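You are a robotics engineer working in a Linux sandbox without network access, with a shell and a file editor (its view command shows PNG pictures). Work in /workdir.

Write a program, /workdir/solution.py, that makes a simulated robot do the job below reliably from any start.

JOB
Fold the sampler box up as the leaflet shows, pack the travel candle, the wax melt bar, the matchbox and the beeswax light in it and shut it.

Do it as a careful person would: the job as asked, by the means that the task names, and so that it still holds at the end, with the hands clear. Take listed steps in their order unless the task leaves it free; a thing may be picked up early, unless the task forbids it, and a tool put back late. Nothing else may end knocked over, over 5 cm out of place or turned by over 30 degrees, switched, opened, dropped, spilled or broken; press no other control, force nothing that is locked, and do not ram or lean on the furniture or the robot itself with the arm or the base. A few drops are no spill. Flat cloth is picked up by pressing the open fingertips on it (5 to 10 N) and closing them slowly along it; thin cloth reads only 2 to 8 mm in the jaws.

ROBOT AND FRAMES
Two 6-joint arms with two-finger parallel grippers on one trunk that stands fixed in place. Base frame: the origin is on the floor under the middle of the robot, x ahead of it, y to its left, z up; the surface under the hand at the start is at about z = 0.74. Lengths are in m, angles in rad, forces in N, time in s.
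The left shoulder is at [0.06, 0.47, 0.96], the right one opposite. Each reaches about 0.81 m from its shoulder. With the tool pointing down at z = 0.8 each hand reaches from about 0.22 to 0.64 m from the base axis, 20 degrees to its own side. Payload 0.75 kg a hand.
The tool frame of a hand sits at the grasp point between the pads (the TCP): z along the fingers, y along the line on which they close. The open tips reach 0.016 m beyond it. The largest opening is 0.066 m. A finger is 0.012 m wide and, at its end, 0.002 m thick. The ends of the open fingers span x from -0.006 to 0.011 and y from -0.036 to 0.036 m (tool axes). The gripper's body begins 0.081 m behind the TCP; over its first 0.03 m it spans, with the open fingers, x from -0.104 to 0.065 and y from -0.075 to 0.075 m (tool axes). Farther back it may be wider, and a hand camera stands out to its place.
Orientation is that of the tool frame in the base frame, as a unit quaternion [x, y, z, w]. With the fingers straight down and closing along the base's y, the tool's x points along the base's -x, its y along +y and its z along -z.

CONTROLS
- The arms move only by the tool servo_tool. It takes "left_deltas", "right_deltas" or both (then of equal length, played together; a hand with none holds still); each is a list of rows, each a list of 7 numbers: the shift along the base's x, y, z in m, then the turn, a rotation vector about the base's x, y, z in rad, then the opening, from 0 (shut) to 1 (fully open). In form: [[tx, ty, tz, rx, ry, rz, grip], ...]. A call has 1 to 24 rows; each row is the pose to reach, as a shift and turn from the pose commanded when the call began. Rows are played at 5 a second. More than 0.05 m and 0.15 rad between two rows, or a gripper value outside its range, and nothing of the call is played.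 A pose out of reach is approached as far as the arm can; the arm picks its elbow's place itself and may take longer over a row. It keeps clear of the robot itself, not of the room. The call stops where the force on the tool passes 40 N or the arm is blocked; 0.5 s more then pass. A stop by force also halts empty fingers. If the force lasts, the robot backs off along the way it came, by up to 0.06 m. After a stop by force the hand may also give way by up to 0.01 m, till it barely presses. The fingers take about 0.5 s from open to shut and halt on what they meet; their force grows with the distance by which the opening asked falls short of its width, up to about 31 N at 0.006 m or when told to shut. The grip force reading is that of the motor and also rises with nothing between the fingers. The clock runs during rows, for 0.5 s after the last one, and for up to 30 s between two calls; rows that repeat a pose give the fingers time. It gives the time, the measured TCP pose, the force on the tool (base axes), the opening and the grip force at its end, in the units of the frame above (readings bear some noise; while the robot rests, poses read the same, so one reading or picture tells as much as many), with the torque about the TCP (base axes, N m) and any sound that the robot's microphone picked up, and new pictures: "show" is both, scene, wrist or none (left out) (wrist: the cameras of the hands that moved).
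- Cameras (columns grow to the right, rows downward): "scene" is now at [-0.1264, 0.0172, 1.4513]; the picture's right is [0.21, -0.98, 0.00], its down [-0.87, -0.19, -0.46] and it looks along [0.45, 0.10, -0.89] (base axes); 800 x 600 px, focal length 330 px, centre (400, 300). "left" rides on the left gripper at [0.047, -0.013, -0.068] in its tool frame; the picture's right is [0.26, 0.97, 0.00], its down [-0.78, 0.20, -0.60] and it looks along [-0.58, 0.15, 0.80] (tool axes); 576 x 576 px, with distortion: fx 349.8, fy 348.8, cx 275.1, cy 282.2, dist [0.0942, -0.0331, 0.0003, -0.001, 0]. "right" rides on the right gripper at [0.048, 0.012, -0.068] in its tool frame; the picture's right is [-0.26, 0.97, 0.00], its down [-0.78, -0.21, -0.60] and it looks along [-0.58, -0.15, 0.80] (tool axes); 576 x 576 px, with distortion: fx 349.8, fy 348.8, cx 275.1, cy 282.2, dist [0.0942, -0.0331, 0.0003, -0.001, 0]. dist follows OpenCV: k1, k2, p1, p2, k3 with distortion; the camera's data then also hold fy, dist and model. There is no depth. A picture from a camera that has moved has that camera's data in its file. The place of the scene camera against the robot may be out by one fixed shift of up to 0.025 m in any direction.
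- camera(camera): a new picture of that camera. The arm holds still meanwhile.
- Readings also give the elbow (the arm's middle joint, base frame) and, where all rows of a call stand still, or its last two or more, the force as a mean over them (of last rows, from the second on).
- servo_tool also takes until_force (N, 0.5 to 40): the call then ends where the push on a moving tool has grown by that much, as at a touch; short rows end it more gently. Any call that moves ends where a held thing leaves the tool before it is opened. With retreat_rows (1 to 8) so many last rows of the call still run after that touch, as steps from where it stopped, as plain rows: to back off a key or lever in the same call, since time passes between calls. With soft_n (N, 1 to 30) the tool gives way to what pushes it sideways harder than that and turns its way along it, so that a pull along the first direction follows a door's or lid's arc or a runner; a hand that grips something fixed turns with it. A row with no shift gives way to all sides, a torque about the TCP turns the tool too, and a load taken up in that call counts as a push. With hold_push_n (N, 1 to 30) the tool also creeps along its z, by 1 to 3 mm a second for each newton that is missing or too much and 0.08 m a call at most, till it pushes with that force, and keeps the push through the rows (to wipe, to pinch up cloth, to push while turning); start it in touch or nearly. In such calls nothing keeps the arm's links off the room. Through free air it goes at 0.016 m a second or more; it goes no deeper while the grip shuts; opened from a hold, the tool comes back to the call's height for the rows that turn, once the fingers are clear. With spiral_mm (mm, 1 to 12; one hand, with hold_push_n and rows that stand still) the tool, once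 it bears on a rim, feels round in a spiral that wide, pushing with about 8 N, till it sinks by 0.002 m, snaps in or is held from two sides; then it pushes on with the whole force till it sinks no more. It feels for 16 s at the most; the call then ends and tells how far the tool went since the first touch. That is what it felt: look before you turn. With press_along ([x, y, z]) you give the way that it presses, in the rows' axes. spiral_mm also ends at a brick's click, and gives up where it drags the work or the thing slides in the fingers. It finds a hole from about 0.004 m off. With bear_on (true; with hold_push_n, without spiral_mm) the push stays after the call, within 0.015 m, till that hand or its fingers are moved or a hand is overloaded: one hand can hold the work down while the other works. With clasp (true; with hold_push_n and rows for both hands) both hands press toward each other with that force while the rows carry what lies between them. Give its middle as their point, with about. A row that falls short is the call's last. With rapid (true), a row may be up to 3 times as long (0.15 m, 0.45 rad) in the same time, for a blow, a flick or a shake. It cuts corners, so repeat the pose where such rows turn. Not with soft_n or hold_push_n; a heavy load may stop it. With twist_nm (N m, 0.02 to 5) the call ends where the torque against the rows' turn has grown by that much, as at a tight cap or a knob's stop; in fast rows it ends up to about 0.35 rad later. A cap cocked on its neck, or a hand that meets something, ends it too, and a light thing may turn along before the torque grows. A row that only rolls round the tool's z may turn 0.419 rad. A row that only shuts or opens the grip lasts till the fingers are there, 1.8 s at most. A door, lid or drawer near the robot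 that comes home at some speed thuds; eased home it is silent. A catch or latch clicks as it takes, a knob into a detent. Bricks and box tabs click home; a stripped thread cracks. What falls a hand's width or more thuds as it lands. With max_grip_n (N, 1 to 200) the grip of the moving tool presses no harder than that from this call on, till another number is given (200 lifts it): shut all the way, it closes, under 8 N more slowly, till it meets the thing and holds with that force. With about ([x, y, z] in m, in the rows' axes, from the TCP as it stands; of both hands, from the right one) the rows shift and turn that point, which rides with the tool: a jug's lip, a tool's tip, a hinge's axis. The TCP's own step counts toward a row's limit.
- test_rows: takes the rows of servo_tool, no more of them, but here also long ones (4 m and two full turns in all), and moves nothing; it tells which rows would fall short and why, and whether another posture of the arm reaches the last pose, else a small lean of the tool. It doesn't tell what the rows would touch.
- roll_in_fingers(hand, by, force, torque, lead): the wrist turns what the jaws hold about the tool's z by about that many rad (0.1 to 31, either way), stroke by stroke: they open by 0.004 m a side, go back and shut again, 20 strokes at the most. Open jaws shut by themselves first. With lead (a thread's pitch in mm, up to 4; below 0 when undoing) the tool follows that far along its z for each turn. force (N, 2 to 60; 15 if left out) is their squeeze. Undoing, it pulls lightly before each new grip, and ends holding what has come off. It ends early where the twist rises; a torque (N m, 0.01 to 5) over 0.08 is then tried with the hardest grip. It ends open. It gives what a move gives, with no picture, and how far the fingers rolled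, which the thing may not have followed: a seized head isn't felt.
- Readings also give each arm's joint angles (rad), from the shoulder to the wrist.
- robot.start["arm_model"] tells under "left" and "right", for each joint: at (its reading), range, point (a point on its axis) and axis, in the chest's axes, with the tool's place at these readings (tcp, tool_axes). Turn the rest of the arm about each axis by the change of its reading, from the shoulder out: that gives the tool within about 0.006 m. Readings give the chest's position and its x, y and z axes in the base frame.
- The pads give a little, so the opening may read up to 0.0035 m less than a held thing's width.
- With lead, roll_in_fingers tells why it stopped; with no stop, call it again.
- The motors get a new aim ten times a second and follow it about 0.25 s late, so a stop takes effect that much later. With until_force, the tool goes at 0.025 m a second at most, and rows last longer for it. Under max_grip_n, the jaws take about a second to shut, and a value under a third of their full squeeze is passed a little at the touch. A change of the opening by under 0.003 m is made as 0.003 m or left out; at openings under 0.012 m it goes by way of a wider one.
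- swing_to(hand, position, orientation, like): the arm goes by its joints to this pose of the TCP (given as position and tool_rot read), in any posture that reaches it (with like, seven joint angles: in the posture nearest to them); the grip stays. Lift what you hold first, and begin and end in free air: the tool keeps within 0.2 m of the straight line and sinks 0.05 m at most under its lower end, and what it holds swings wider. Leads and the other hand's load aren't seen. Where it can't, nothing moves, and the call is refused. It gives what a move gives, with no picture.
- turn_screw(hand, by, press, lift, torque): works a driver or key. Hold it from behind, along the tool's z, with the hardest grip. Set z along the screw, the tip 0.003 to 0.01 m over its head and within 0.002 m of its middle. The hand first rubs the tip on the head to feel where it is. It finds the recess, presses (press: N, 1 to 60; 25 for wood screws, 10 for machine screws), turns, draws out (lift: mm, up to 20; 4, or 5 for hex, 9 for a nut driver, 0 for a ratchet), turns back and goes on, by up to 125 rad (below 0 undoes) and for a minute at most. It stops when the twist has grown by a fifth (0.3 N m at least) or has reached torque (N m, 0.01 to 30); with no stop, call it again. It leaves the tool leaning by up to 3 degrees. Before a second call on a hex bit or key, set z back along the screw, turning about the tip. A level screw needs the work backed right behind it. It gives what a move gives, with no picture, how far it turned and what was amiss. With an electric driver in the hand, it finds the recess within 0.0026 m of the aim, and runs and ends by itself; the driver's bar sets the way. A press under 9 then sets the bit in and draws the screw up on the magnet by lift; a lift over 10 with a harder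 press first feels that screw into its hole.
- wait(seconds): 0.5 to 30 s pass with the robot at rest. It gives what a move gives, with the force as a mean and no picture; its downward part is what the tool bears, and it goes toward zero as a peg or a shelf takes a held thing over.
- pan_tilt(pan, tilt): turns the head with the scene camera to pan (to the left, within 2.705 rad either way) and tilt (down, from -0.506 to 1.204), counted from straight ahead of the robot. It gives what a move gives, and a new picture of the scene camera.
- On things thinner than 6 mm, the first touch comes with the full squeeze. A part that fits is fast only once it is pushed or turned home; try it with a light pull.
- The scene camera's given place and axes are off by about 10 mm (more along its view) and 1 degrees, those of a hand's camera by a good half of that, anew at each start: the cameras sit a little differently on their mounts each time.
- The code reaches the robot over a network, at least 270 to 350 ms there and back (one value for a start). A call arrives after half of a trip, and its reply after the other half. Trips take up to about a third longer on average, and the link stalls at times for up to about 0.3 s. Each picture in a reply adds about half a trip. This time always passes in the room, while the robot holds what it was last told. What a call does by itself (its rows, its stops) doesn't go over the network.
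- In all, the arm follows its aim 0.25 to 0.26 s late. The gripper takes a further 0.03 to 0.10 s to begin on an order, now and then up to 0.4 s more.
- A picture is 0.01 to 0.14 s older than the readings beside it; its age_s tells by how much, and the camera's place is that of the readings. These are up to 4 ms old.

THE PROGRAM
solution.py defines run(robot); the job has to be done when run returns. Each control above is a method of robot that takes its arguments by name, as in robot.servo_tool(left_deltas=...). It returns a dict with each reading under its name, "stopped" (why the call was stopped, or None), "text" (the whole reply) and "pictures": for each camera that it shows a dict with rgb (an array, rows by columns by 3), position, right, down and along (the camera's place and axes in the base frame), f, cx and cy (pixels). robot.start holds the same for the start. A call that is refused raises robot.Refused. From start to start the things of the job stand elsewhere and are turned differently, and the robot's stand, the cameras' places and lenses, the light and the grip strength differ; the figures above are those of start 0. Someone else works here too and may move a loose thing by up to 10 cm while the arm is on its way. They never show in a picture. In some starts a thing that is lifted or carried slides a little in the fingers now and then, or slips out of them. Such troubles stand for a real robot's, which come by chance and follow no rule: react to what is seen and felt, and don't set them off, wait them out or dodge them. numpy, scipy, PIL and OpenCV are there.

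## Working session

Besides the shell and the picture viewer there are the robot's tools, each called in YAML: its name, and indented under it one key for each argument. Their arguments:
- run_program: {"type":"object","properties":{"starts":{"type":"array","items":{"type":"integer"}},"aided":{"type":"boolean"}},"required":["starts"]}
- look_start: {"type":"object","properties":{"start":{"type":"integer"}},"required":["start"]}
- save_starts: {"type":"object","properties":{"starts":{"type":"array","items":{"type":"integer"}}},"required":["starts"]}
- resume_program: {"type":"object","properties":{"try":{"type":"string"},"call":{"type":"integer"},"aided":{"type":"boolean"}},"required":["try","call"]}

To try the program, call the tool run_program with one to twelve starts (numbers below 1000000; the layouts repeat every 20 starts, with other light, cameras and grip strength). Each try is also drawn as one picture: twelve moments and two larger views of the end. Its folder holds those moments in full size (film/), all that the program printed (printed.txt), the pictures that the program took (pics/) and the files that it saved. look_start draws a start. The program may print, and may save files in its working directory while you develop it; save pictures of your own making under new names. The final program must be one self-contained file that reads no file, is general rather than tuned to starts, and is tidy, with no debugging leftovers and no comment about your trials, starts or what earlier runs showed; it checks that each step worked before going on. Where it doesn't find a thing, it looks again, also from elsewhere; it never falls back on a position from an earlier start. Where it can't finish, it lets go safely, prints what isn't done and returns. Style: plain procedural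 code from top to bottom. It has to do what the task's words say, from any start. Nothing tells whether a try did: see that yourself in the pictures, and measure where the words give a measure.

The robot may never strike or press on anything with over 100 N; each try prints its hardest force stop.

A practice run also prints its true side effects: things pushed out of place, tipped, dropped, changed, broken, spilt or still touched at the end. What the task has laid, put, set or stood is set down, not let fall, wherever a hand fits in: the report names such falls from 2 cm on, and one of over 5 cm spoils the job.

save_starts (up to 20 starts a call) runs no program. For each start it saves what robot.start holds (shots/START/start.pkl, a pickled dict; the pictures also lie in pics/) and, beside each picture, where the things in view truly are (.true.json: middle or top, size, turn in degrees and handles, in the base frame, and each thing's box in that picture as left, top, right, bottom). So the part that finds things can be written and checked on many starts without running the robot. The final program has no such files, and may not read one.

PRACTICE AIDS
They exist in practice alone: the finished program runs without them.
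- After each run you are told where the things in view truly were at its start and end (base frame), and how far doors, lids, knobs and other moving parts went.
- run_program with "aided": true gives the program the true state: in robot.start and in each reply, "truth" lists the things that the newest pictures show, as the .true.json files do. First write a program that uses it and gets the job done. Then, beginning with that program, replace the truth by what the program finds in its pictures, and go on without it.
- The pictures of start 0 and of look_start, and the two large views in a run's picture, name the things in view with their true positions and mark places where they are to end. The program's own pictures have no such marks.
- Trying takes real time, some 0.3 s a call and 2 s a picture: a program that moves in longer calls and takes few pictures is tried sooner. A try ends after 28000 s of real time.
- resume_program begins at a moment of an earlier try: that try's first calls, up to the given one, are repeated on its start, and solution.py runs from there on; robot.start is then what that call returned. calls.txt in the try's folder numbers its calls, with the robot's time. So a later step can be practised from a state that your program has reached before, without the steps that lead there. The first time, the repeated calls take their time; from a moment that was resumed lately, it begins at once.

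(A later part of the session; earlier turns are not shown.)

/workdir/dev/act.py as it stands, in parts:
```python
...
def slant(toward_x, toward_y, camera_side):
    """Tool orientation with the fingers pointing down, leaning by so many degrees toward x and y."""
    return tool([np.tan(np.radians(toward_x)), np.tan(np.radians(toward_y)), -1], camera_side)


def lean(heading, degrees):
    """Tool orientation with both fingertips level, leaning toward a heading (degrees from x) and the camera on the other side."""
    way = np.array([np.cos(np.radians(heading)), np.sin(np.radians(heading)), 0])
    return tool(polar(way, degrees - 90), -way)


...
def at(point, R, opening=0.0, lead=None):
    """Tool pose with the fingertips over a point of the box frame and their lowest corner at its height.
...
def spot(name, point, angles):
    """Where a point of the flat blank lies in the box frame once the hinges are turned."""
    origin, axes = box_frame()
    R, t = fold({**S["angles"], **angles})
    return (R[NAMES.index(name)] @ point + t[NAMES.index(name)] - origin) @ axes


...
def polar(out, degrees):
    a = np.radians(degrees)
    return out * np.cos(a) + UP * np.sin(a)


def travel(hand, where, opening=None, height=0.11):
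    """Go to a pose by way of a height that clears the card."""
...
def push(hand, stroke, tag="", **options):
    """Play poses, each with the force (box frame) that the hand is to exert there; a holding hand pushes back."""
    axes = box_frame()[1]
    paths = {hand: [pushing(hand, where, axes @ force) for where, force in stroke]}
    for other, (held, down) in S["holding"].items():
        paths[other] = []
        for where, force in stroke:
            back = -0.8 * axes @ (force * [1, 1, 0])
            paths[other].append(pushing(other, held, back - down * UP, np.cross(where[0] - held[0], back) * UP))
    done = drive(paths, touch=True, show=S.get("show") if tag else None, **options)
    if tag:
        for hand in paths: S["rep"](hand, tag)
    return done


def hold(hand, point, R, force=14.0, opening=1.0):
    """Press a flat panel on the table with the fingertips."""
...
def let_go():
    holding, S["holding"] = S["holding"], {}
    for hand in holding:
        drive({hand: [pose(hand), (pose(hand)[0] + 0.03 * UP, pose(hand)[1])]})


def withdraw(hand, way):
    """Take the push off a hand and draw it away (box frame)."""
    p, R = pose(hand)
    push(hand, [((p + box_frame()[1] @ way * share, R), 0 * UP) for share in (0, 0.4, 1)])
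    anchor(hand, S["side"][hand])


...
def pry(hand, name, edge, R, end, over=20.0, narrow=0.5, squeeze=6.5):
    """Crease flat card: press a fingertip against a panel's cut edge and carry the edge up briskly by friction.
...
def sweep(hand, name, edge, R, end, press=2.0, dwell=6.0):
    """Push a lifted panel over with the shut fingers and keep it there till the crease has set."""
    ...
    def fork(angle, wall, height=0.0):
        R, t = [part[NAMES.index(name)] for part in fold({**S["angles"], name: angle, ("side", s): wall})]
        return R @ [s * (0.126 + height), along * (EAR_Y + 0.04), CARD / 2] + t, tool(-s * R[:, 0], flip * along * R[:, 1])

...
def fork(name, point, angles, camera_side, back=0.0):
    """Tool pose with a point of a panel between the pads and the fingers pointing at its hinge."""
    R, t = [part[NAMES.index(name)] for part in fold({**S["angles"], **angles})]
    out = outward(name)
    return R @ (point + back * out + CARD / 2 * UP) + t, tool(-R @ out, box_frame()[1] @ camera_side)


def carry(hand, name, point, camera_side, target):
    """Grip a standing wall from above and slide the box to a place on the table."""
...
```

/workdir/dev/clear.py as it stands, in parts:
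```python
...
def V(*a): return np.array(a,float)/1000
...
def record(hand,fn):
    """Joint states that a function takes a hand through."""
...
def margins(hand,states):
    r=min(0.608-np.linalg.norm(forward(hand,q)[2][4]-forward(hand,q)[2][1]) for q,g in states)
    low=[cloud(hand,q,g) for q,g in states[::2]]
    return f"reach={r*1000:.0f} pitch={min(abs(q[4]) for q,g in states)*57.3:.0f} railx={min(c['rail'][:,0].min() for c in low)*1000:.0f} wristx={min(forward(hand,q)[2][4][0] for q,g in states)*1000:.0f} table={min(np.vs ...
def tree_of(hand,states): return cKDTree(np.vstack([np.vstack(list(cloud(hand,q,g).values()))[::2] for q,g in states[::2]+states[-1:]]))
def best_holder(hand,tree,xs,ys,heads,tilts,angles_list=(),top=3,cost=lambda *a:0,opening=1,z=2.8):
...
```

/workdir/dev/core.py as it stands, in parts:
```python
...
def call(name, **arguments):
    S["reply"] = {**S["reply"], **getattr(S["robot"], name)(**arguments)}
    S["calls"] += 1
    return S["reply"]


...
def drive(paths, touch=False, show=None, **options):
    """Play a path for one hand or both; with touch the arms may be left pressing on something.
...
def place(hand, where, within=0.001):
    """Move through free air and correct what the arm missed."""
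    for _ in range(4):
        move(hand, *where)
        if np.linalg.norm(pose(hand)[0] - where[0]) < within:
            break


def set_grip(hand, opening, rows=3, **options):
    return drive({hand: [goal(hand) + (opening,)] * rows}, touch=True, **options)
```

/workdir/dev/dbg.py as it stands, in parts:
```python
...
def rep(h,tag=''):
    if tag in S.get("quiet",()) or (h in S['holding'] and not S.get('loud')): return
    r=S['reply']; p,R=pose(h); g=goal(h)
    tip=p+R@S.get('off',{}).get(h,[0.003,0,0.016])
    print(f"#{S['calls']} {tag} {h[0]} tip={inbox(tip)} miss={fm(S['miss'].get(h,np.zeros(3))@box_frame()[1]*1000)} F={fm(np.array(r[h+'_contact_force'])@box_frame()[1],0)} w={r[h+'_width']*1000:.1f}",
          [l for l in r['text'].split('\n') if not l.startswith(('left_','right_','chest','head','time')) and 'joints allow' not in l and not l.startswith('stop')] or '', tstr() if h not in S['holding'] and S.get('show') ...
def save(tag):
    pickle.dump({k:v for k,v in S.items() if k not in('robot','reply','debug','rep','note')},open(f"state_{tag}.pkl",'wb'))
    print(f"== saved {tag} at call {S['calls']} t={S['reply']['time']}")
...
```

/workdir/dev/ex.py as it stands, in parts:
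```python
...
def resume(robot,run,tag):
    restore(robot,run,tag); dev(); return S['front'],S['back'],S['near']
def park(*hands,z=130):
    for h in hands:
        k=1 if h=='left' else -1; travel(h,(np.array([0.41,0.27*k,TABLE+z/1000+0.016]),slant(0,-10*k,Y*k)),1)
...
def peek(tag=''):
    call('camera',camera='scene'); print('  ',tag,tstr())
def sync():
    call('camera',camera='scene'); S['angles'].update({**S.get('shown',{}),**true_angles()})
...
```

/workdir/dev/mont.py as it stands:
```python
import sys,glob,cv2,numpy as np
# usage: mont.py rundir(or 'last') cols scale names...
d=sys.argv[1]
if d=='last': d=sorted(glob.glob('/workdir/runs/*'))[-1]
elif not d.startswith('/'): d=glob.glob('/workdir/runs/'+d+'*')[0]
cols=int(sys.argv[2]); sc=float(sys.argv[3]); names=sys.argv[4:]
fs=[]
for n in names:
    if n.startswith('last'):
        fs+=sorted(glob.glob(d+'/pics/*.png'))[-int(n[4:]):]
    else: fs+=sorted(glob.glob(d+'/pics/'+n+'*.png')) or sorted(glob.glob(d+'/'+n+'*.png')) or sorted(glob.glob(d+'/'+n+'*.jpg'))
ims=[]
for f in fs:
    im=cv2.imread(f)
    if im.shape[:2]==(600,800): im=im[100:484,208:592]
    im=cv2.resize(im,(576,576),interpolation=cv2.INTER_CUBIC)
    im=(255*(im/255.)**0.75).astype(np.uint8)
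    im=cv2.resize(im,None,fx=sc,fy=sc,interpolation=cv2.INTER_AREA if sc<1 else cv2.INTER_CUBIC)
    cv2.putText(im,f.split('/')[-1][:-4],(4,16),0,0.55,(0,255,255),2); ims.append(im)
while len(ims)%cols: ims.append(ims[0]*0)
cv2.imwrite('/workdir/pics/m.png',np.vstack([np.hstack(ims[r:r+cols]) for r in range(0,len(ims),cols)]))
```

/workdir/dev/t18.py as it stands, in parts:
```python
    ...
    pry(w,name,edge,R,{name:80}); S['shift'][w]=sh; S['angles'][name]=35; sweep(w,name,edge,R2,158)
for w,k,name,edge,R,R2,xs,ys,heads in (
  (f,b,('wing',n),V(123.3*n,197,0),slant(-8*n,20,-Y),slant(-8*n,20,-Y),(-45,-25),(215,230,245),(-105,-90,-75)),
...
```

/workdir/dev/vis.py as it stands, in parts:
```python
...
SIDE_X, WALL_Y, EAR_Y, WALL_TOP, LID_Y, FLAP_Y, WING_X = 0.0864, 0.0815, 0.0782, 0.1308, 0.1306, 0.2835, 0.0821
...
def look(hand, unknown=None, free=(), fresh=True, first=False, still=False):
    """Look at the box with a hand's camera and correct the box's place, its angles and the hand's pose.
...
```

```bash
cd /workdir; python3 - <<'E'
s=open('dev/t18.py').read()
a=s.index('for w,k,name'); 
s=s[:a]+'''
def P(x,l,over,end,narrow=0.5):
    def fn():
        sh=S['shift'][b].copy(); S['angles']['flap']=0; pry(b,'flap',V(x*n,324.9,0),slant(0,-l,n*X),{'flap':end},over,narrow); S['shift'][b]=sh
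    return fn
def Wp(x,l,side):
    def fn(): S['angles']['flap']=35; sweep(b,'flap',V(x*n,324.9,0),slant(0,-l,side),158)
    return fn
for tag,fn in (('p0',P(-20,8,20,80)),('p1',P(-20,12,10,80)),('p2',P(-35,12,10,80)),('p3',P(-20,12,0,70)),('s1',Wp(-20,30,n*X)),('s2',Wp(-20,40,n*X)),('s3',Wp(-20,30,Y)),('s4',Wp(-20,40,Y)),('s4',Wp(-20,30,-Y))):
    park(f,b); S['angles']=dict(base)
    st=record(b,fn); print(tag,margins(b,st))
    park(b)
    best_holder(f,tree_of(b,st),(30,),(195,),(90,270),(-32,-25,25,32),[{**base,('wing',n):92}],2,cost=lambda x,y,hd,t:0,opening=0.6)
'''
open('dev/t18.py','w').write(s)
E
time python3 dev/t18.py
```

```text
p0 reach=73 pitch=45 railx=333 wristx=410 table=83
    holder [30, 195, 90, 32] clear=2 reach=87 pitch=35 card=9
    holder [30, 195, 90, 25] clear=1 reach=69 pitch=42 card=9
p1 reach=107 pitch=42 railx=334 wristx=410 table=79
    holder [30, 195, 270, -32] clear=6 reach=91 pitch=34 card=9
    holder [30, 195, 270, -25] clear=4 reach=73 pitch=41 card=12
p2 reach=96 pitch=44 railx=334 wristx=410 table=79
    holder [30, 195, 270, -32] clear=14 reach=91 pitch=34 card=9
    holder [30, 195, 270, -25] clear=8 reach=73 pitch=41 card=12
p3 reach=135 pitch=42 railx=334 wristx=410 table=79
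    holder [30, 195, 270, -32] clear=26 reach=91 pitch=34 card=9
    holder [30, 195, 270, -25] clear=13 reach=73 pitch=41 card=12
s1 reach=157 pitch=36 railx=334 wristx=410 table=55
    holder [30, 195, 270, -32] clear=40 reach=91 pitch=34 card=9
    holder [30, 195, 270, -25] clear=33 reach=73 pitch=41 card=12
s2 reach=172 pitch=37 railx=334 wristx=410 table=36
    holder [30, 195, 270, -32] clear=40 reach=91 pitch=34 card=9
    holder [30, 195, 270, -25] clear=40 reach=73 pitch=41 card=12
s3 reach=156 pitch=36 railx=334 wristx=410 table=59
    holder [30, 195, 270, -32] clear=40 reach=91 pitch=34 card=9
    holder [30, 195, 270, -25] clear=35 reach=73 pitch=41 card=12
s4 reach=171 pitch=37 railx=334 wristx=410 table=43
    holder [30, 195, 270, -32] clear=40 reach=91 pitch=34 card=9
    holder [30, 195, 270, -25] clear=40 reach=73 pitch=41 card=12Traceback (most recent call last):
  File "/workdir/dev/t18.py", line 22, in <module>
    st=record(b,fn); print(tag,margins(b,st))
  File "/workdir/dev/clear.py", line 86, in record
    try: fn()
         ~~^^
  File "/workdir/dev/t18.py", line 18, in fn
    def fn(): S['angles']['flap']=35; sweep(b,'flap',V(x*n,324.9,0),slant(0,-l,side),158)
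                                      ~~~~~^^^^^^^^^^^^^^^^^^^^^^^^^^^^^^^^^^^^^^^^^^^^^^
  File "/workdir/dev/act.py", line 161, in sweep
    travel(hand, tip(start, 0.012), 0, 0.08)
    ~~~~~~^^^^^^^^^^^^^^^^^^^^^^^^^^^^^^^^^^
  File "/workdir/dev/act.py", line 60, in travel
    drive({hand: path})
    ~~~~~^^^^^^^^^^^^^^
  File "/workdir/dev/clear.py", line 80, in d
    for row in schedule(paths):
               ~~~~~~~~^^^^^^^
  File "/workdir/dev/core.py", line 192, in schedule
    plans = {hand: plan(hand, path) for hand, path in paths.items()}
                   ~~~~^^^^^^^^^^^^
  File "/workdir/dev/core.py", line 169, in plan
    raise Failed(f"the {hand} hand cannot reach {np.round(point[0], 3)}")
core.Failed: the right hand cannot reach [ 0.424 -0.229  0.849]

real	0m2.694s
user	0m2.652s
sys	0m0.109s
```

```bash
cd /workdir; cat > solution.py <<'E'
import sys; sys.path.insert(0,'/workdir/dev')
from ex import *
def fold_flat(hand,name,edge,R,R2,view,end=158,pend=80,over=20,press=2):
    for k in range(3):
        travel(hand,view,1); A=S['angles'].get(name,0); look(hand,unknown={name:(0,70)} if k else None); sync()
        if S['angles'].get(name,0)>=30: break
        pry(hand,name,edge,R,{name:pend},over)
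    else:
        travel(hand,view,1); look(hand,unknown={name:(0,70)}); sync()
    sweep(hand,name,edge,R2,end,press,4); travel(hand,view,1); look(hand,unknown={name:(20,110)}); sync()
@guarded
def run(robot):
    f,b,n=resume(robot,'069','z'); S['quiet']=('down','dwelt','in'); sync()
    withdraw(f,0.065*UP); park(b)
    travel(f,at(V(0,-76,95),slant(0,0,-Y)),0); look(f); sync()
    R=slant(0,0,-Y); place(f,at(V(0,-76,58),R))
    push(f,[(at(V(0,-76,52),R),-k*UP) for k in (0,4,8,12,12,12)],'seat'); withdraw(f,0.04*UP); peek('seated')
    carry(f,'front',V(0,-112,0),n*X,np.array([0.415,0.147,np.pi])); park(f); sync(); save('a')
    hold(b,V(-45*n,240,2.8),lean(-90,32),12)
    R=slant(-8*n,20,-Y)
    fold_flat(f,('wing',n),V(123.3*n,197,0),R,R,at(V(95*n,130,90),R))
    park(f); let_go(); park(b); save('b')
    hold(f,V(30*n,195,2.8),lean(270,-32),14,0.6)
    R=slant(8*n,-25,Y)
    fold_flat(b,('wing',-n),V(-123.3*n,235,0),R,slant(0,-25,Y),at(V(-95*n,310,80),R)); save('c')
    fold_flat(b,'flap',V(-20*n,324.9,0),slant(0,-12,n*X),slant(0,-30,n*X),at(V(-20*n,370,80),slant(0,-25,Y)),pend=70,over=0)
    park(b); let_go(); park(f); save('d')
E
```

```text
(no output)
```

resume_program:
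  try: "069_start2"
  call: 429
  aided: true

```text
start 2: the program ran to its end; ended at 1274 s after 154 calls; force stops 0; side effects: none; picture: runs/070_start2/film.png
truly, at the start (base frame, m): sampler box middle [0.409, 0.002, 0.741], turned -174.0 degrees; travel candle middle [0.472, -0.392, 0.75], turned -117.0 degrees; sampler box inside top [0.409, 0.0, 0.743], turned -174.0 degrees; wax melt bar middle [0.298, -0.356, 0.749], turned -61.0 degrees; matchbox middle [0.671, -0.171, 0.748], turned 128.0 degrees; beeswax light middle [0.515, 0.232, 0.749], turned 166.0 degrees; sampler box right side middle [0.299, -0.009, 0.741], turned to 0.0 degrees (shut 90.0, open 0.0); sampler box front wall middle [0.398, 0.108, 0.741], turned to -0.0 degrees (shut 90.0, open 0.0); sampler box right front ear middle [0.288, 0.098, 0.741], turned to -0.0 degrees (shut 90.0, open 0.0); sampler box right lid wing middle [0.33, -0.218, 0.741], turned to 0.0 degrees (shut 90.0, open 0.0); sampler box wall top middle [0.396, 0.135, 0.741], turned to -0.0 degrees (shut 90.0, open 0.0); sampler box lid middle [0.43, -0.204, 0.741], turned to 0.0 degrees (shut 90.0, open 0.0); sampler box inner wall middle [0.393, 0.163, 0.741], turned to 0.0 degrees (shut 90.0, open 0.0); sampler box right back ear middle [0.31, -0.114, 0.741], turned to 0.0 degrees (shut 90.0, open 0.0); sampler box back wall middle [0.42, -0.104, 0.741], turned to -0.0 degrees (shut 90.0, open 0.0); sampler box lid flap middle [0.44, -0.3, 0.741], turned to 0.0 degrees (shut 90.0, open 0.0)
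truly, at the end (base frame, m): sampler box middle [0.423, 0.157, 0.742], turned 178.0 degrees; travel candle middle [0.472, -0.392, 0.75], turned -117.0 degrees; sampler box inside top [0.423, 0.155, 0.743], turned 178.0 degrees; wax melt bar middle [0.361, -0.439, 0.749], turned -84.0 degrees; matchbox middle [0.671, -0.171, 0.748], turned 128.0 degrees; beeswax light middle [0.419, 0.42, 0.749], turned 166.0 degrees; sampler box wall top middle [0.426, 0.235, 0.791], turned to 86.9 degrees (shut 90.0, open 0.0); sampler box front wall middle [0.426, 0.238, 0.766], turned to 89.4 degrees (shut 90.0, open 0.0); sampler box inner wall middle [0.426, 0.231, 0.767], turned to 92.2 degrees (shut 90.0, open 0.0); sampler box right front ear middle [0.369, 0.237, 0.766], turned to 89.6 degrees (shut 90.0, open 0.0); sampler box left front ear middle [0.482, 0.233, 0.765], turned to 89.6 degrees (shut 90.0, open 0.0); sampler box right side middle [0.337, 0.159, 0.766], turned to 90.4 degrees (shut 90.0, open 0.0); sampler box lid flap middle [0.415, -0.126, 0.762], turned to 92.0 degrees (shut 90.0, open 0.0); sampler box left side middle [0.509, 0.154, 0.766], turned to 91.4 degrees (shut 90.0, open 0.0); sampler box right back ear middle [0.362, 0.075, 0.766], turned to 79.5 degrees (shut 90.0, open 0.0); sampler box left back ear middle [0.479, 0.074, 0.765], turned to 85.2 degrees (shut 90.0, open 0.0)
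truly, parts that move: sampler box right side turns from 90 (shut) to 0 (open) degrees: 0 at the start, 0 to 90.6 on the way, 90.4 at the end; sampler box front wall turns from 90 (shut) to 0 (open) degrees: -0 at the start, -0 to 90.5 on the way, 89.4 at the end; sampler box right front ear turns from 90 (shut) to 0 (open) degrees: -0 at the start, -0 to 90 on the way, 89.6 at the end; sampler box right lid wing turns from 90 (shut) to 0 (open) degrees: 0 at the start, 0 to 0.4 on the way, 0.4 at the end; sampler box wall top turns from 90 (shut) to 0 (open) degrees: -0 at the start, -0 to 98.4 on the way, 86.9 at the end; sampler box lid turns from 90 (shut) to 0 (open) degrees: 0 at the start, 0 to 0.2 on the way, 0.1 at the end; sampler box inner wall turns from 90 (shut) to 0 (open) degrees: 0 at the start, 0 to 108.9 on the way, 92.2 at the end; sampler box right back ear turns from 90 (shut) to 0 (open) degrees: 0 at the start, 0 to 80.4 on the way, 79.5 at the end
p=(67.1 197.8 29.9) miss=(0.2 0.8 1.1) F=(8 -9 1) w=33.0  TRUE  box=(421 150 1) 178
#467 look l 0.99 rot=(0.1 0.1 0.9) d=(-2.2 -0.4 0.7) wing+=-0[59, 59] TRUE  box=(421 150 1) 178
   z error 0.8
#475 pried l tip=(67.1 196.4 31.0) miss=(0.1 -0.5 2.2) F=(6 -8 2) w=33.0  TRUE  box=(425 149 1) 177
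#478 look l 0.99 rot=(-0.0 -0.1 0.7) d=(-2.4 -1.2 0.4) wing+=-0[59, 59] TRUE  box=(425 149 1) 177
   z error 0.7
#485 pried l tip=(68.9 198.5 28.9) miss=(1.7 1.7 0.1) F=(7 -8 2) w=33.0  TRUE  box=(428 148 1) 177
#488 look l 0.99 rot=(0.1 0.1 0.7) d=(-1.8 -0.2 1.3) wing+=-0[59, 59] TRUE  box=(428 148 1) 177
#492 swept l tip=(53.0 194.3 8.5) miss=(-2.7 -2.1 -0.5) F=(-2 3 1) w=0.0  TRUE  box=(428 148 1) 177
#497 look l 0.99 rot=(0.0 0.1 -0.0) d=(-0.1 0.3 -0.1) wing+=68[0, 0] TRUE  box=(428 148 1) 177
== saved b at call 501 t=1111.3
#504 look l 0.86 rot=(0.4 0.1 0.3) d=(-1.3 0.8 -0.8)  TRUE  box=(428 148 1) 177
#511 look r 0.94 rot=(0.3 -0.3 0.1) d=(3.3 -2.1 -0.0)  TRUE  box=(429 150 1) 176
   z error 1.4
#519 pried r tip=(-71.0 226.7 29.2) miss=(-0.8 -0.2 1.8) F=(-7 -5 -4) w=33.0  TRUE wing-=5 box=(429 153 1) 176
#522 look r 0.95 rot=(-0.1 -0.0 0.0) d=(-1.0 -2.5 1.9) wing-=5[59, 59] TRUE  box=(429 153 1) 176
   z error 1.9
#530 pried r tip=(-79.7 230.2 34.8) miss=(-9.2 3.5 8.3) F=(-12 -6 -1) w=33.7  TRUE wing-=69 box=(430 153 1) 176
#533 look r 0.91 rot=(-0.1 0.1 0.1) d=(0.4 -0.1 2.3) wing-=33[58, 59] TRUE wing-=34 box=(430 153 1) 176
#538 swept r tip=(-55.3 233.0 13.3) miss=(-3.4 -0.5 4.3) F=(-4 -3 6) w=0.0  TRUE wing-=168 box=(430 153 1) 176
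#543 look r 0.93 rot=(0.0 -0.1 0.1) d=(0.2 0.5 -0.4) wing-=101[57, 59] TRUE wing-=101 box=(430 153 1) 176
== saved c at call 544 t=1187.2
#546 look r 0.93 rot=(0.2 0.2 -0.3) d=(0.1 0.5 -1.9)  TRUE  box=(430 153 1) 176
   z error 0.9
#554 pried r tip=(-13.1 275.0 39.6) miss=(-1.4 -0.6 1.5) F=(5 4 2) w=33.0  TRUE flap=3 box=(427 155 1) 177
#557 look r 0.92 rot=(-0.0 -0.1 -1.0) d=(-4.1 -1.4 1.1) flap=3[61, 71] TRUE  box=(427 155 1) 177
   z error 0.8
#565 pried r tip=(-13.7 280.2 35.4) miss=(-2.1 4.7 -1.7) F=(5 9 -1) w=33.3  TRUE flap=68 box=(423 157 1) 178
#568 look r 0.92 rot=(0.1 -0.0 -1.0) d=(-3.2 -1.8 0.0) flap=29[60, 71] TRUE flap=33 box=(423 157 1) 178
#573 swept r tip=(-13.9 257.7 13.9) miss=(-2.1 -0.9 4.0) F=(-2 -1 6) w=0.0  TRUE flap=155 box=(423 157 1) 178
#578 look r 0.82 rot=(-0.0 -0.0 -0.2) d=(-1.1 -0.4 0.5) flap=97[16, 49] TRUE flap=92 box=(423 157 1) 178
== saved d at call 583 t=1274.2
== saved z at call 583 t=1274.2
```

```bash
cd /workdir; head -22 runs/070_start2/printed.txt | cut -c1-200; python3 dev/mont.py last 3 0.75 fit457 fit467 fit522 fit543 fit568 fit578; ls runs/070_start2
```

```text
#434 look l 0.78 rot=(-0.3 -0.1 -0.1) d=(-3.5 -4.0 -3.2)  TRUE  box=(417 -22 0) 179
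#437 seat l tip=(0.1 -76.9 50.3) miss=(-5.9 6.2 18.8) F=(-3 5 16) w=0.0  TRUE top=86 inner=94 box=(417 -22 1) 179
   seated TRUE top=87 box=(417 -22 1) 179
== saved a at call 447 t=1013.7
#449 look r 0.81 rot=(-0.6 -0.2 0.7) d=(3.5 -4.2 4.5)  TRUE  box=(417 151 1) 179
#456 look l 0.96 rot=(-0.5 0.4 0.1) d=(-1.5 -0.4 2.8)  TRUE  box=(417 151 1) 179
   z error 0.2
#464 pried l tip=(67.1 197.8 29.9) miss=(0.2 0.8 1.1) F=(8 -9 1) w=33.0  TRUE  box=(421 150 1) 178
#467 look l 0.99 rot=(0.1 0.1 0.9) d=(-2.2 -0.4 0.7) wing+=-0[59, 59] TRUE  box=(421 150 1) 178
   z error 0.8
#475 pried l tip=(67.1 196.4 31.0) miss=(0.1 -0.5 2.2) F=(6 -8 2) w=33.0  TRUE  box=(425 149 1) 177
#478 look l 0.99 rot=(-0.0 -0.1 0.7) d=(-2.4 -1.2 0.4) wing+=-0[59, 59] TRUE  box=(425 149 1) 177
   z error 0.7
#485 pried l tip=(68.9 198.5 28.9) miss=(1.7 1.7 0.1) F=(7 -8 2) w=33.0  TRUE  box=(428 148 1) 177
#488 look l 0.99 rot=(0.1 0.1 0.7) d=(-1.8 -0.2 1.3) wing+=-0[59, 59] TRUE  box=(428 148 1) 177
#492 swept l tip=(53.0 194.3 8.5) miss=(-2.7 -2.1 -0.5) F=(-2 3 1) w=0.0  TRUE  box=(428 148 1) 177
#497 look l 0.99 rot=(0.0 0.1 -0.0) d=(-0.1 0.3 -0.1) wing+=68[0, 0] TRUE  box=(428 148 1) 177
== saved b at call 501 t=1111.3
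#504 look l 0.86 rot=(0.4 0.1 0.3) d=(-1.3 0.8 -0.8)  TRUE  box=(428 148 1) 177
#511 look r 0.94 rot=(0.3 -0.3 0.1) d=(3.3 -2.1 -0.0)  TRUE  box=(429 150 1) 176
   z error 1.4
#519 pried r tip=(-71.0 226.7 29.2) miss=(-0.8 -0.2 1.8) F=(-7 -5 -4) w=33.0  TRUE wing-=5 box=(429 153 1) 176
calls.txt
film
film.png
fit434l.jpg
fit449r.jpg
fit456l.jpg
fit467l.jpg
fit478l.jpg
fit488l.jpg
fit497l.jpg
fit504l.jpg
fit511r.jpg
fit522r.jpg
fit533r.jpg
fit543r.jpg
fit546r.jpg
fit557r.jpg
fit568r.jpg
fit578r.jpg
pics
printed.txt
solution.py
state_a.pkl
state_b.pkl
state_c.pkl
state_d.pkl
state_z.pkl
views
```

View /workdir/pics/m.png

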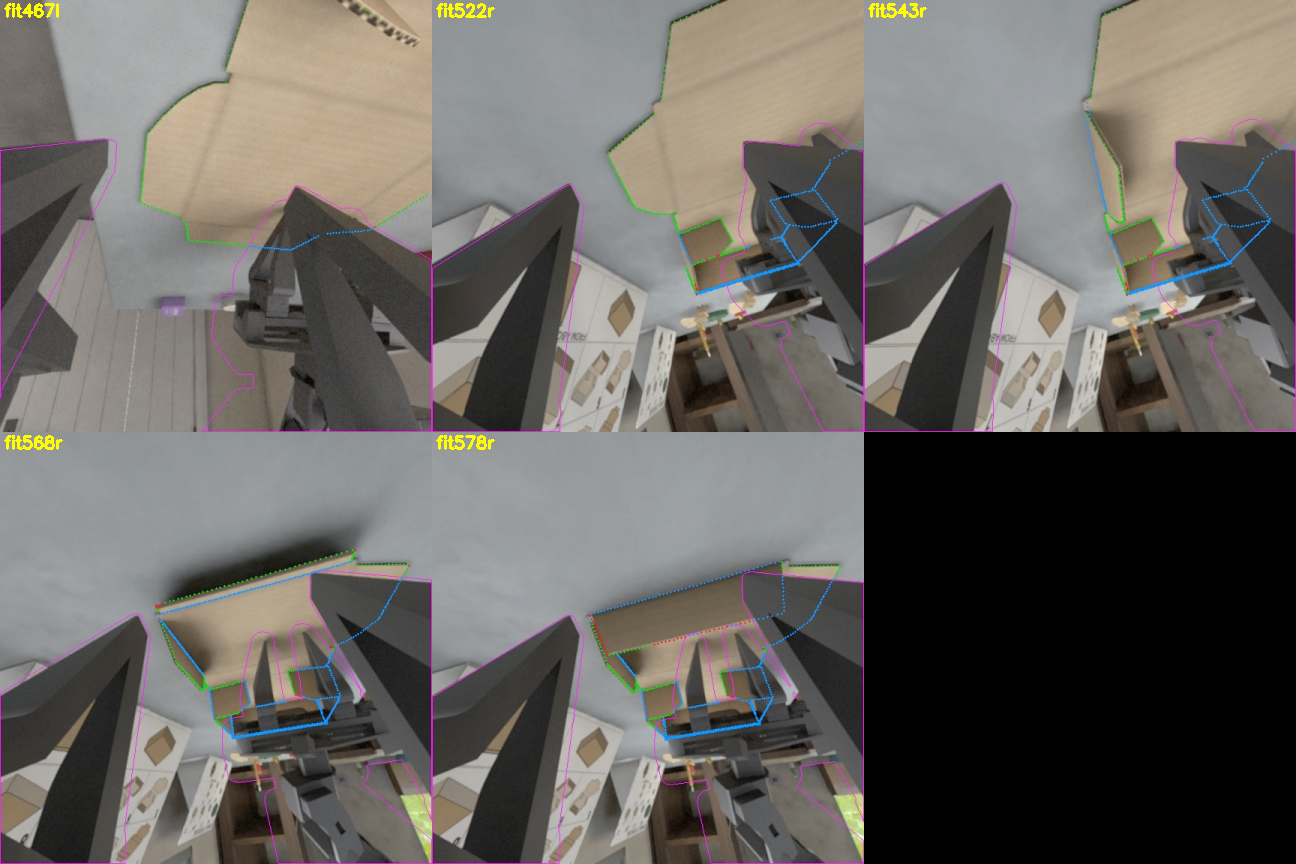

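```bash
cd /workdir; cat > solution.py <<'E'
import sys; sys.path.insert(0,'/workdir/dev')
from ex import *
def tryp(hand,name,edge,R,view,variants,pend=80,over=20):
    for sq in variants:
        travel(hand,view,1); look(hand,free=[name]); sync()
        if S['angles'].get(name,0)>=2: break
        print('squeeze',sq); pry(hand,name,edge,R,{name:pend},over,0.5,sq)
    sync(); print('REST',name,S['angles'].get(name))
@guarded
def run(robot):
    f,b,n=resume(robot,'070','a'); S['quiet']=('down','dwelt'); sync()
    hold(b,V(-45*n,235,2.8),lean(-90,32),20); rep(b,'x'); print(S['reply'][b+'_contact_force'])
    R=slant(-8*n,20,-Y)
    tryp(f,('wing',n),V(123.3*n,205,0),R,at(V(95*n,130,90),R),(9,12))
    park(f); let_go(); park(b)
    hold(f,V(30*n,195,2.8),lean(270,-32),20,0.6); print(S['reply'][f+'_contact_force'])
    R=slant(8*n,-25,Y)
    tryp(b,('wing',-n),V(-123.3*n,230,0),R,at(V(-95*n,310,80),R),(9,12))
    tryp(b,'flap',V(-10*n,324.9,0),slant(0,-10,n*X),at(V(-20*n,370,80),slant(0,-25,Y)),(9,12),pend=70,over=0)
E
```

```text
(no output)
```

resume_program:
  try: "070_start2"
  call: 447
  aided: true

```text
start 2: the program ran to its end; ended at 1122 s after 64 calls; force stops 1, the hardest at 40 N; side effects: sampler lid is still touched; picture: runs/071_start2/film.png
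truly, at the start (base frame, m): sampler box middle [0.409, 0.002, 0.741], turned -174.0 degrees; travel candle middle [0.472, -0.392, 0.75], turned -117.0 degrees; sampler box inside top [0.409, 0.0, 0.743], turned -174.0 degrees; wax melt bar middle [0.298, -0.356, 0.749], turned -61.0 degrees; matchbox middle [0.671, -0.171, 0.748], turned 128.0 degrees; beeswax light middle [0.515, 0.232, 0.749], turned 166.0 degrees; sampler box right side middle [0.299, -0.009, 0.741], turned to 0.0 degrees (shut 90.0, open 0.0); sampler box front wall middle [0.398, 0.108, 0.741], turned to -0.0 degrees (shut 90.0, open 0.0); sampler box right front ear middle [0.288, 0.098, 0.741], turned to -0.0 degrees (shut 90.0, open 0.0); sampler box right lid wing middle [0.33, -0.218, 0.741], turned to 0.0 degrees (shut 90.0, open 0.0); sampler box wall top middle [0.396, 0.135, 0.741], turned to -0.0 degrees (shut 90.0, open 0.0); sampler box lid middle [0.43, -0.204, 0.741], turned to 0.0 degrees (shut 90.0, open 0.0); sampler box inner wall middle [0.393, 0.163, 0.741], turned to 0.0 degrees (shut 90.0, open 0.0); sampler box right back ear middle [0.31, -0.114, 0.741], turned to 0.0 degrees (shut 90.0, open 0.0); sampler box back wall middle [0.42, -0.104, 0.741], turned to -0.0 degrees (shut 90.0, open 0.0); sampler box lid flap middle [0.44, -0.3, 0.741], turned to 0.0 degrees (shut 90.0, open 0.0)
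truly, at the end (base frame, m): sampler box middle [0.409, 0.154, 0.742], turned -180.0 degrees; travel candle middle [0.472, -0.392, 0.75], turned -117.0 degrees; sampler box inside top [0.409, 0.152, 0.743], turned -180.0 degrees; wax melt bar middle [0.361, -0.439, 0.749], turned -84.0 degrees; matchbox middle [0.671, -0.171, 0.748], turned 128.0 degrees; beeswax light middle [0.419, 0.42, 0.749], turned 166.0 degrees; sampler box lid middle [0.411, -0.053, 0.741], turned to 0.2 degrees (shut 90.0, open 0.0); sampler box right lid wing middle [0.31, -0.057, 0.744], turned to 8.9 degrees (shut 90.0, open 0.0); sampler box back wall middle [0.41, 0.048, 0.741], turned to -0.2 degrees (shut 90.0, open 0.0); sampler box right back ear middle [0.351, 0.071, 0.766], turned to 79.6 degrees (shut 90.0, open 0.0); sampler box lid flap middle [0.411, -0.146, 0.752], turned to 33.4 degrees (shut 90.0, open 0.0); sampler box left lid wing middle [0.511, -0.056, 0.743], turned to 3.5 degrees (shut 90.0, open 0.0); sampler box left back ear middle [0.468, 0.074, 0.765], turned to 85.3 degrees (shut 90.0, open 0.0); sampler box right side middle [0.323, 0.154, 0.766], turned to 90.5 degrees (shut 90.0, open 0.0); sampler box left side middle [0.495, 0.155, 0.766], turned to 91.5 degrees (shut 90.0, open 0.0); sampler box inner wall middle [0.409, 0.229, 0.767], turned to 92.2 degrees (shut 90.0, open 0.0)
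truly, parts that move: sampler box right side turns from 90 (shut) to 0 (open) degrees: 0 at the start, 0 to 90.5 on the way, 90.5 at the end; sampler box front wall turns from 90 (shut) to 0 (open) degrees: -0 at the start, -0 to 89.5 on the way, 89.4 at the end; sampler box right front ear turns from 90 (shut) to 0 (open) degrees: -0 at the start, -0 to 89.6 on the way, 89.6 at the end; sampler box right lid wing turns from 90 (shut) to 0 (open) degrees: 0 at the start, 0 to 8.9 on the way, 8.9 at the end; sampler box wall top turns from 90 (shut) to 0 (open) degrees: -0 at the start, -0 to 87.5 on the way, 86.9 at the end; sampler box lid turns from 90 (shut) to 0 (open) degrees: 0 at the start, 0 to 0.2 on the way, 0.2 at the end; sampler box inner wall turns from 90 (shut) to 0 (open) degrees: 0 at the start, 0 to 97.8 on the way, 92.2 at the end; sampler box right back ear turns from 90 (shut) to 0 (open) degrees: 0 at the start, 0 to 79.7 on the way, 79.6 at the end
#450 look r 0.84 rot=(-0.5 -0.3 0.7) d=(3.3 -4.2 4.4)  TRUE  box=(417 151 1) 179
[10.0, 13.4, 28.5]
#457 look l 0.99 rot=(-0.7 0.2 -0.4) d=(-0.8 1.6 1.3) wing+=-1[58, 59] TRUE  box=(415 150 1) 179
squeeze 9
#464 in l tip=(89.2 206.0 5.4) miss=(35.4 19.5 6.8) F=(21 1 -1) w=66.0  TRUE  box=(415 149 1) 179
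   z error -1.4
stopped: stopped in row 9 (right hand): the force on the tool passed its limit 
#465 pried l tip=(85.0 206.0 14.0) miss=(35.4 19.5 6.8) F=(-5 9 -2) w=32.6  TRUE wing+=9 box=(415 148 0) 179
#468 look l 0.95 rot=(-0.1 0.0 0.4) d=(1.4 0.9 -1.4) wing+=7[57, 59] TRUE  box=(415 148 0) 179
REST ('wing', 1) 8.9
#476 look l 0.85 rot=(0.7 0.3 0.5) d=(-1.4 1.0 1.5)  TRUE  box=(415 148 1) 179
[-0.3, -3.4, 31.7]
#483 look r 0.91 rot=(0.1 -0.3 -0.2) d=(1.9 -0.2 0.8) wing-=1[59, 59] TRUE  box=(415 148 1) 179
squeeze 9
#490 in r tip=(-89.2 227.3 8.7) miss=(-29.7 13.6 20.5) F=(-15 3 13) w=66.0  TRUE  box=(415 149 1) 179
   z error 2.2
#491 pried r tip=(-70.5 222.6 26.6) miss=(-0.3 0.8 -0.6) F=(-7 -5 -3) w=33.0  TRUE wing-=4 box=(416 149 1) 179
#494 look r 0.97 rot=(0.1 -0.2 -0.0) d=(-1.3 -1.4 1.6) wing-=4[59, 59] TRUE  box=(416 149 1) 179
REST ('wing', -1) 3.5
#498 look r 0.96 rot=(-0.2 0.6 -0.1) d=(2.1 -0.7 0.3) flap=1[71, 71] TRUE  box=(416 150 1) 179
squeeze 9
#505 in r tip=(-5.1 289.6 9.2) miss=(-16.4 19.4 4.5) F=(5 25 2) w=66.0  TRUE  box=(413 152 1) 179
   z error 2.6
#506 pried r tip=(-5.0 275.3 38.6) miss=(-3.2 -0.1 1.3) F=(7 5 -0) w=32.6  TRUE flap=33 box=(409 154 1) -180
#509 look r 0.67 rot=(0.2 0.0 -1.3) d=(-2.6 -3.7 1.5) flap=1[5, 71] TRUE  box=(409 154 1) -180
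REST flap 33.4
== saved z at call 511 t=1119.9
```

```bash
cd /workdir; python3 - <<'E'
s=open('dev/act.py').read()
s=s.replace("back = -0.8 * axes @ (force * [1, 1, 0])","back = -0.65 * axes @ (force * [1, 1, 0])")
open('dev/act.py','w').write(s)
E
cat > solution.py <<'E'
import sys; sys.path.insert(0,'/workdir/dev')
from ex import *
def fold_flat(hand,name,edge,R,R2,view,end=152,pend=80,over=20,press=1):
    for k in range(6):
        travel(hand,view,1); look(hand,unknown={name:(0,70)} if k else None); sync()
        if S['angles'].get(name,0)>=28: break
        pry(hand,name,edge,R,{name:pend},over,0.5,8.5 if S['angles'].get(name,0)<2 else 6.5)
    sweep(hand,name,edge,R2,end,press,4); travel(hand,view,1); look(hand,unknown={name:(20,110)}); sync()
@guarded
def run(robot):
    f,b,n=resume(robot,'070','a'); S['quiet']=('down','dwelt','in'); sync()
    hold(b,V(-45*n,235,2.8),lean(-90,32),15)
    R=slant(-8*n,20,-Y)
    fold_flat(f,('wing',n),V(123.3*n,205,0),R,R,at(V(95*n,130,90),R))
    park(f); let_go(); park(b)
    hold(f,V(30*n,195,2.8),lean(270,-32),15,0.6)
    fold_flat(b,'flap',V(-10*n,324.9,0),slant(0,-10,n*X),slant(0,-30,n*X),at(V(-20*n,370,80),slant(0,-25,Y)),end=166,pend=70,over=0,press=2)
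    R=slant(8*n,-25,Y)
    fold_flat(b,('wing',-n),V(-123.3*n,225,0),R,slant(0,-25,Y),at(V(-95*n,310,80),R),end=146)
    park(b); let_go(); park(f); save('d')
E
```

```text
(no output)
```

resume_program:
  try: "070_start2"
  call: 447
  aided: true

```text
start 2: the program ran to its end; ended at 1192 s after 95 calls; force stops 0; side effects: sampler lid is still touched; picture: runs/072_start2/film.png
truly, at the start (base frame, m): sampler box middle [0.409, 0.002, 0.741], turned -174.0 degrees; travel candle middle [0.472, -0.392, 0.75], turned -117.0 degrees; sampler box inside top [0.409, 0.0, 0.743], turned -174.0 degrees; wax melt bar middle [0.298, -0.356, 0.749], turned -61.0 degrees; matchbox middle [0.671, -0.171, 0.748], turned 128.0 degrees; beeswax light middle [0.515, 0.232, 0.749], turned 166.0 degrees; sampler box right side middle [0.299, -0.009, 0.741], turned to 0.0 degrees (shut 90.0, open 0.0); sampler box front wall middle [0.398, 0.108, 0.741], turned to -0.0 degrees (shut 90.0, open 0.0); sampler box right front ear middle [0.288, 0.098, 0.741], turned to -0.0 degrees (shut 90.0, open 0.0); sampler box right lid wing middle [0.33, -0.218, 0.741], turned to 0.0 degrees (shut 90.0, open 0.0); sampler box wall top middle [0.396, 0.135, 0.741], turned to -0.0 degrees (shut 90.0, open 0.0); sampler box lid middle [0.43, -0.204, 0.741], turned to 0.0 degrees (shut 90.0, open 0.0); sampler box inner wall middle [0.393, 0.163, 0.741], turned to 0.0 degrees (shut 90.0, open 0.0); sampler box right back ear middle [0.31, -0.114, 0.741], turned to 0.0 degrees (shut 90.0, open 0.0); sampler box back wall middle [0.42, -0.104, 0.741], turned to -0.0 degrees (shut 90.0, open 0.0); sampler box lid flap middle [0.44, -0.3, 0.741], turned to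 0.0 degrees (shut 90.0, open 0.0)
truly, at the end (base frame, m): sampler box middle [0.42, 0.156, 0.742], turned 180.0 degrees; travel candle middle [0.472, -0.392, 0.75], turned -117.0 degrees; sampler box inside top [0.42, 0.154, 0.743], turned 180.0 degrees; wax melt bar middle [0.361, -0.439, 0.749], turned -84.0 degrees; matchbox middle [0.671, -0.171, 0.748], turned 128.0 degrees; beeswax light middle [0.419, 0.42, 0.749], turned 166.0 degrees; sampler box lid middle [0.419, -0.051, 0.741], turned to 0.1 degrees (shut 90.0, open 0.0); sampler box right lid wing middle [0.336, -0.054, 0.76], turned to 87.4 degrees (shut 90.0, open 0.0); sampler box back wall middle [0.42, 0.05, 0.741], turned to -0.1 degrees (shut 90.0, open 0.0); sampler box lid flap middle [0.419, -0.125, 0.761], turned to 99.2 degrees (shut 90.0, open 0.0); sampler box right back ear middle [0.361, 0.073, 0.766], turned to 79.5 degrees (shut 90.0, open 0.0); sampler box left lid wing middle [0.517, -0.055, 0.751], turned to 31.5 degrees (shut 90.0, open 0.0); sampler box left back ear middle [0.478, 0.075, 0.765], turned to 85.2 degrees (shut 90.0, open 0.0); sampler box right side middle [0.334, 0.156, 0.766], turned to 90.4 degrees (shut 90.0, open 0.0); sampler box left side middle [0.506, 0.155, 0.766], turned to 91.5 degrees (shut 90.0, open 0.0); sampler box inner wall middle [0.421, 0.231, 0.767], turned to 92.2 degrees (shut 90.0, open 0.0)
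truly, parts that move: sampler box right side turns from 90 (shut) to 0 (open) degrees: 0 at the start, 0 to 90.5 on the way, 90.4 at the end; sampler box front wall turns from 90 (shut) to 0 (open) degrees: -0 at the start, -0 to 89.4 on the way, 89.4 at the end; sampler box right front ear turns from 90 (shut) to 0 (open) degrees: -0 at the start, -0 to 89.6 on the way, 89.6 at the end; sampler box right lid wing turns from 90 (shut) to 0 (open) degrees: 0 at the start, 0 to 150.3 on the way, 87.4 at the end; sampler box wall top turns from 90 (shut) to 0 (open) degrees: -0 at the start, -0 to 86.9 on the way, 86.9 at the end; sampler box lid turns from 90 (shut) to 0 (open) degrees: 0 at the start, 0 to 0.2 on the way, 0.1 at the end; sampler box inner wall turns from 90 (shut) to 0 (open) degrees: 0 at the start, 0 to 92.2 on the way, 92.2 at the end; sampler box right back ear turns from 90 (shut) to 0 (open) degrees: 0 at the start, 0 to 79.7 on the way, 79.5 at the end
#450 look r 0.84 rot=(-0.5 -0.3 0.7) d=(3.2 -4.3 4.6)  TRUE  box=(417 151 1) 179
#457 look l 0.97 rot=(-0.6 0.3 -0.3) d=(-2.0 -0.2 1.9)  TRUE  box=(417 151 1) 179
   z error -0.7
#465 pried l tip=(65.6 201.7 27.5) miss=(-0.9 -3.0 -1.2) F=(7 -9 1) w=33.0  TRUE wing+=9 box=(421 149 0) 179
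#468 look l 0.95 rot=(-0.0 -0.1 0.6) d=(-2.4 0.7 -0.8) wing+=8[58, 59] TRUE  box=(421 149 0) 179
   z error -0.4
#473 pried l tip=(76.1 210.0 31.5) miss=(9.0 5.2 4.6) F=(13 -9 6) w=34.3  TRUE wing+=74 box=(423 147 1) 178
#476 look l 0.95 rot=(-0.2 -0.0 0.1) d=(-2.1 1.7 -1.1) wing+=36[56, 59] TRUE wing+=37 box=(423 147 1) 178
#480 swept l tip=(57.9 209.9 19.6) miss=(2.5 4.2 5.4) F=(-2 5 6) w=0.0  TRUE wing+=147 box=(423 147 1) 178
#485 look l 0.80 rot=(-0.1 -0.3 -0.1) d=(-0.4 0.1 -1.8) wing+=91[36, 59] TRUE wing+=88 box=(423 147 1) 178
#492 look l 0.81 rot=(0.8 1.2 0.8) d=(0.3 1.1 3.0)  TRUE  box=(423 148 1) 178
#497 look r 0.97 rot=(0.1 0.1 -0.5) d=(1.3 -2.5 -0.3)  TRUE  box=(423 150 1) 178
   z error 4.0
#504 pried r tip=(-2.3 274.3 38.1) miss=(-0.6 -1.1 0.7) F=(6 5 1) w=32.6  TRUE flap=32 box=(418 154 1) 180
#507 look r 0.91 rot=(0.1 0.0 -1.4) d=(-4.0 -3.5 3.2) flap=28[64, 71] TRUE  box=(418 154 1) 180
#511 swept r tip=(-2.7 257.6 9.6) miss=(-0.8 -0.0 4.2) F=(-1 -1 5) w=0.0  TRUE flap=166 box=(418 154 1) 180
#516 look r 0.77 rot=(0.3 -0.1 0.2) d=(1.3 0.2 -1.7) flap=100[15, 44] TRUE flap=99 box=(418 154 1) 180
#519 look r 0.70 rot=(-0.5 -0.2 -0.3) d=(-3.2 -2.1 3.8)  TRUE  box=(418 154 1) 180
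   z error 2.7
#527 pried r tip=(-66.5 217.2 25.6) miss=(3.4 0.6 -1.7) F=(-7 -6 -3) w=33.0  TRUE wing-=4 box=(420 156 1) 180
#530 look r 0.70 rot=(-0.1 -0.1 -0.1) d=(-2.8 -1.6 3.1) wing-=4[59, 59] TRUE  box=(420 156 1) 180
   z error 2.9
#538 pried r tip=(-81.2 218.7 34.1) miss=(-10.5 2.4 7.7) F=(-11 -6 -1) w=34.0  TRUE wing-=65 box=(420 156 1) 180
#541 look r 0.72 rot=(0.1 -0.0 0.2) d=(0.7 -0.0 2.5) wing-=31[58, 59] TRUE wing-=32 box=(420 156 1) 180
ERR Failed('the right hand cannot reach [ 0.557 -0.069  0.765]') ['run:19', 'fold_flat:8', 'sweep:161', 'travel:60', 'drive:204']
== saved z at call 542 t=1190.9
```

```bash
cd /workdir; cat >> dev/act.py <<'E'
def lift_lid(hand, end=52.0):
    """Take the lid by its flap and bend the back wall up."""
    def grip(angle, back=0.0):
        return fork("flap", np.array([0, 0.306, 0]), {"back": angle}, S["near"] * X, back)

    start = S["angles"].get("back", 0.0)
    travel(hand, grip(start, 0.04), 0.5)
    place(hand, grip(start, 0.034), 0.0015)
    drive({hand: [grip(start, 0.02), grip(start, 0.01), grip(start)]})
    set_grip(hand, 0, 5, max_grip_n=12)
    push(hand, [(grip(angle), 0 * UP) for angle in np.linspace(start, end, 14)], "lifted")
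    call("wait", seconds=3)
    rest = 0.6 * end
    push(hand, [(grip(angle), 0 * UP) for angle in np.linspace(end, rest, 6)], "eased")
    drive({hand: [grip(rest) + (0.5,)] * 3 + [grip(rest, 0.025), grip(rest, 0.05)]}, max_grip_n=200)


def lid_tip(angle, gap=0.0):
    """Pose of the shut fingers behind the lid's end, for the sum of the back wall's and the lid's angles."""
    angles = {"back": min(angle, 89.0), "lid": max(angle - 89.0, 0.0)}
    R = slant(0, np.interp(angle, (70, 170), (-50, -15)), S["near"] * X)
    face = 111.5 - np.degrees(np.arctan2(-R[1, 2], -R[2, 2]))
    point = spot("lid", np.array([0, FLAP_Y, 0]), angles) - np.interp(angle, (90, 170), (0.025, 0.03)) * polar(Y, max(angle, face)) + gap * Y
    return at(point, R, 0, -Y)
E
cat > solution.py <<'E'
import sys; sys.path.insert(0,'/workdir/dev')
from ex import *
@guarded
def run(robot):
    f,b,n=resume(robot,'072','z'); S['quiet']=('down','dwelt','in'); sync()
    R=slant(8*n,-25,Y)
    sweep(b,('wing',-n),V(-123.3*n,235,0),slant(0,-30,Y),146,1,4)
    park(b); let_go(); park(f); look(f); sync(); 
    carry(f,'front',V(0,-112,0),n*X,np.array([0.40,0.02,np.pi])); park(f); sync(); save('a')
    hold(f,V(0,-78,52),lean(90,25),10,0.6); sync()
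    look(b); lift_lid(b); park(b,z=200); look(b,free=['back']); sync(); save('b')
    a0=S['angles']['back']+S['angles']['lid']
    travel(b,lid_tip(a0,0.03),0,0.2); place(b,lid_tip(a0,0.01),0.003)
    for lo,hi in ((a0,60),(60,90),(90,110),(110,125),(125,135)):
        push(b,[(lid_tip(a),0*UP) for a in np.linspace(lo,hi,6)[1:]],'shut')
    save('c')
    for lo,hi in ((135,145),(145,155),(155,165),(165,172),(172,180)):
        push(b,[(lid_tip(a),1.5*polar(Y,a+90)) for a in np.linspace(lo,hi,4)[1:]],'shut')
    push(b,[(lid_tip(180),-k*UP) for k in (3,5,7,7)],'press'); call('wait',seconds=5); save('d')
    withdraw(b,0.06*UP); peek('released'); let_go(); park(f,b,z=200); call('wait',seconds=5); peek('end')
E
```

```text
(no output)
```

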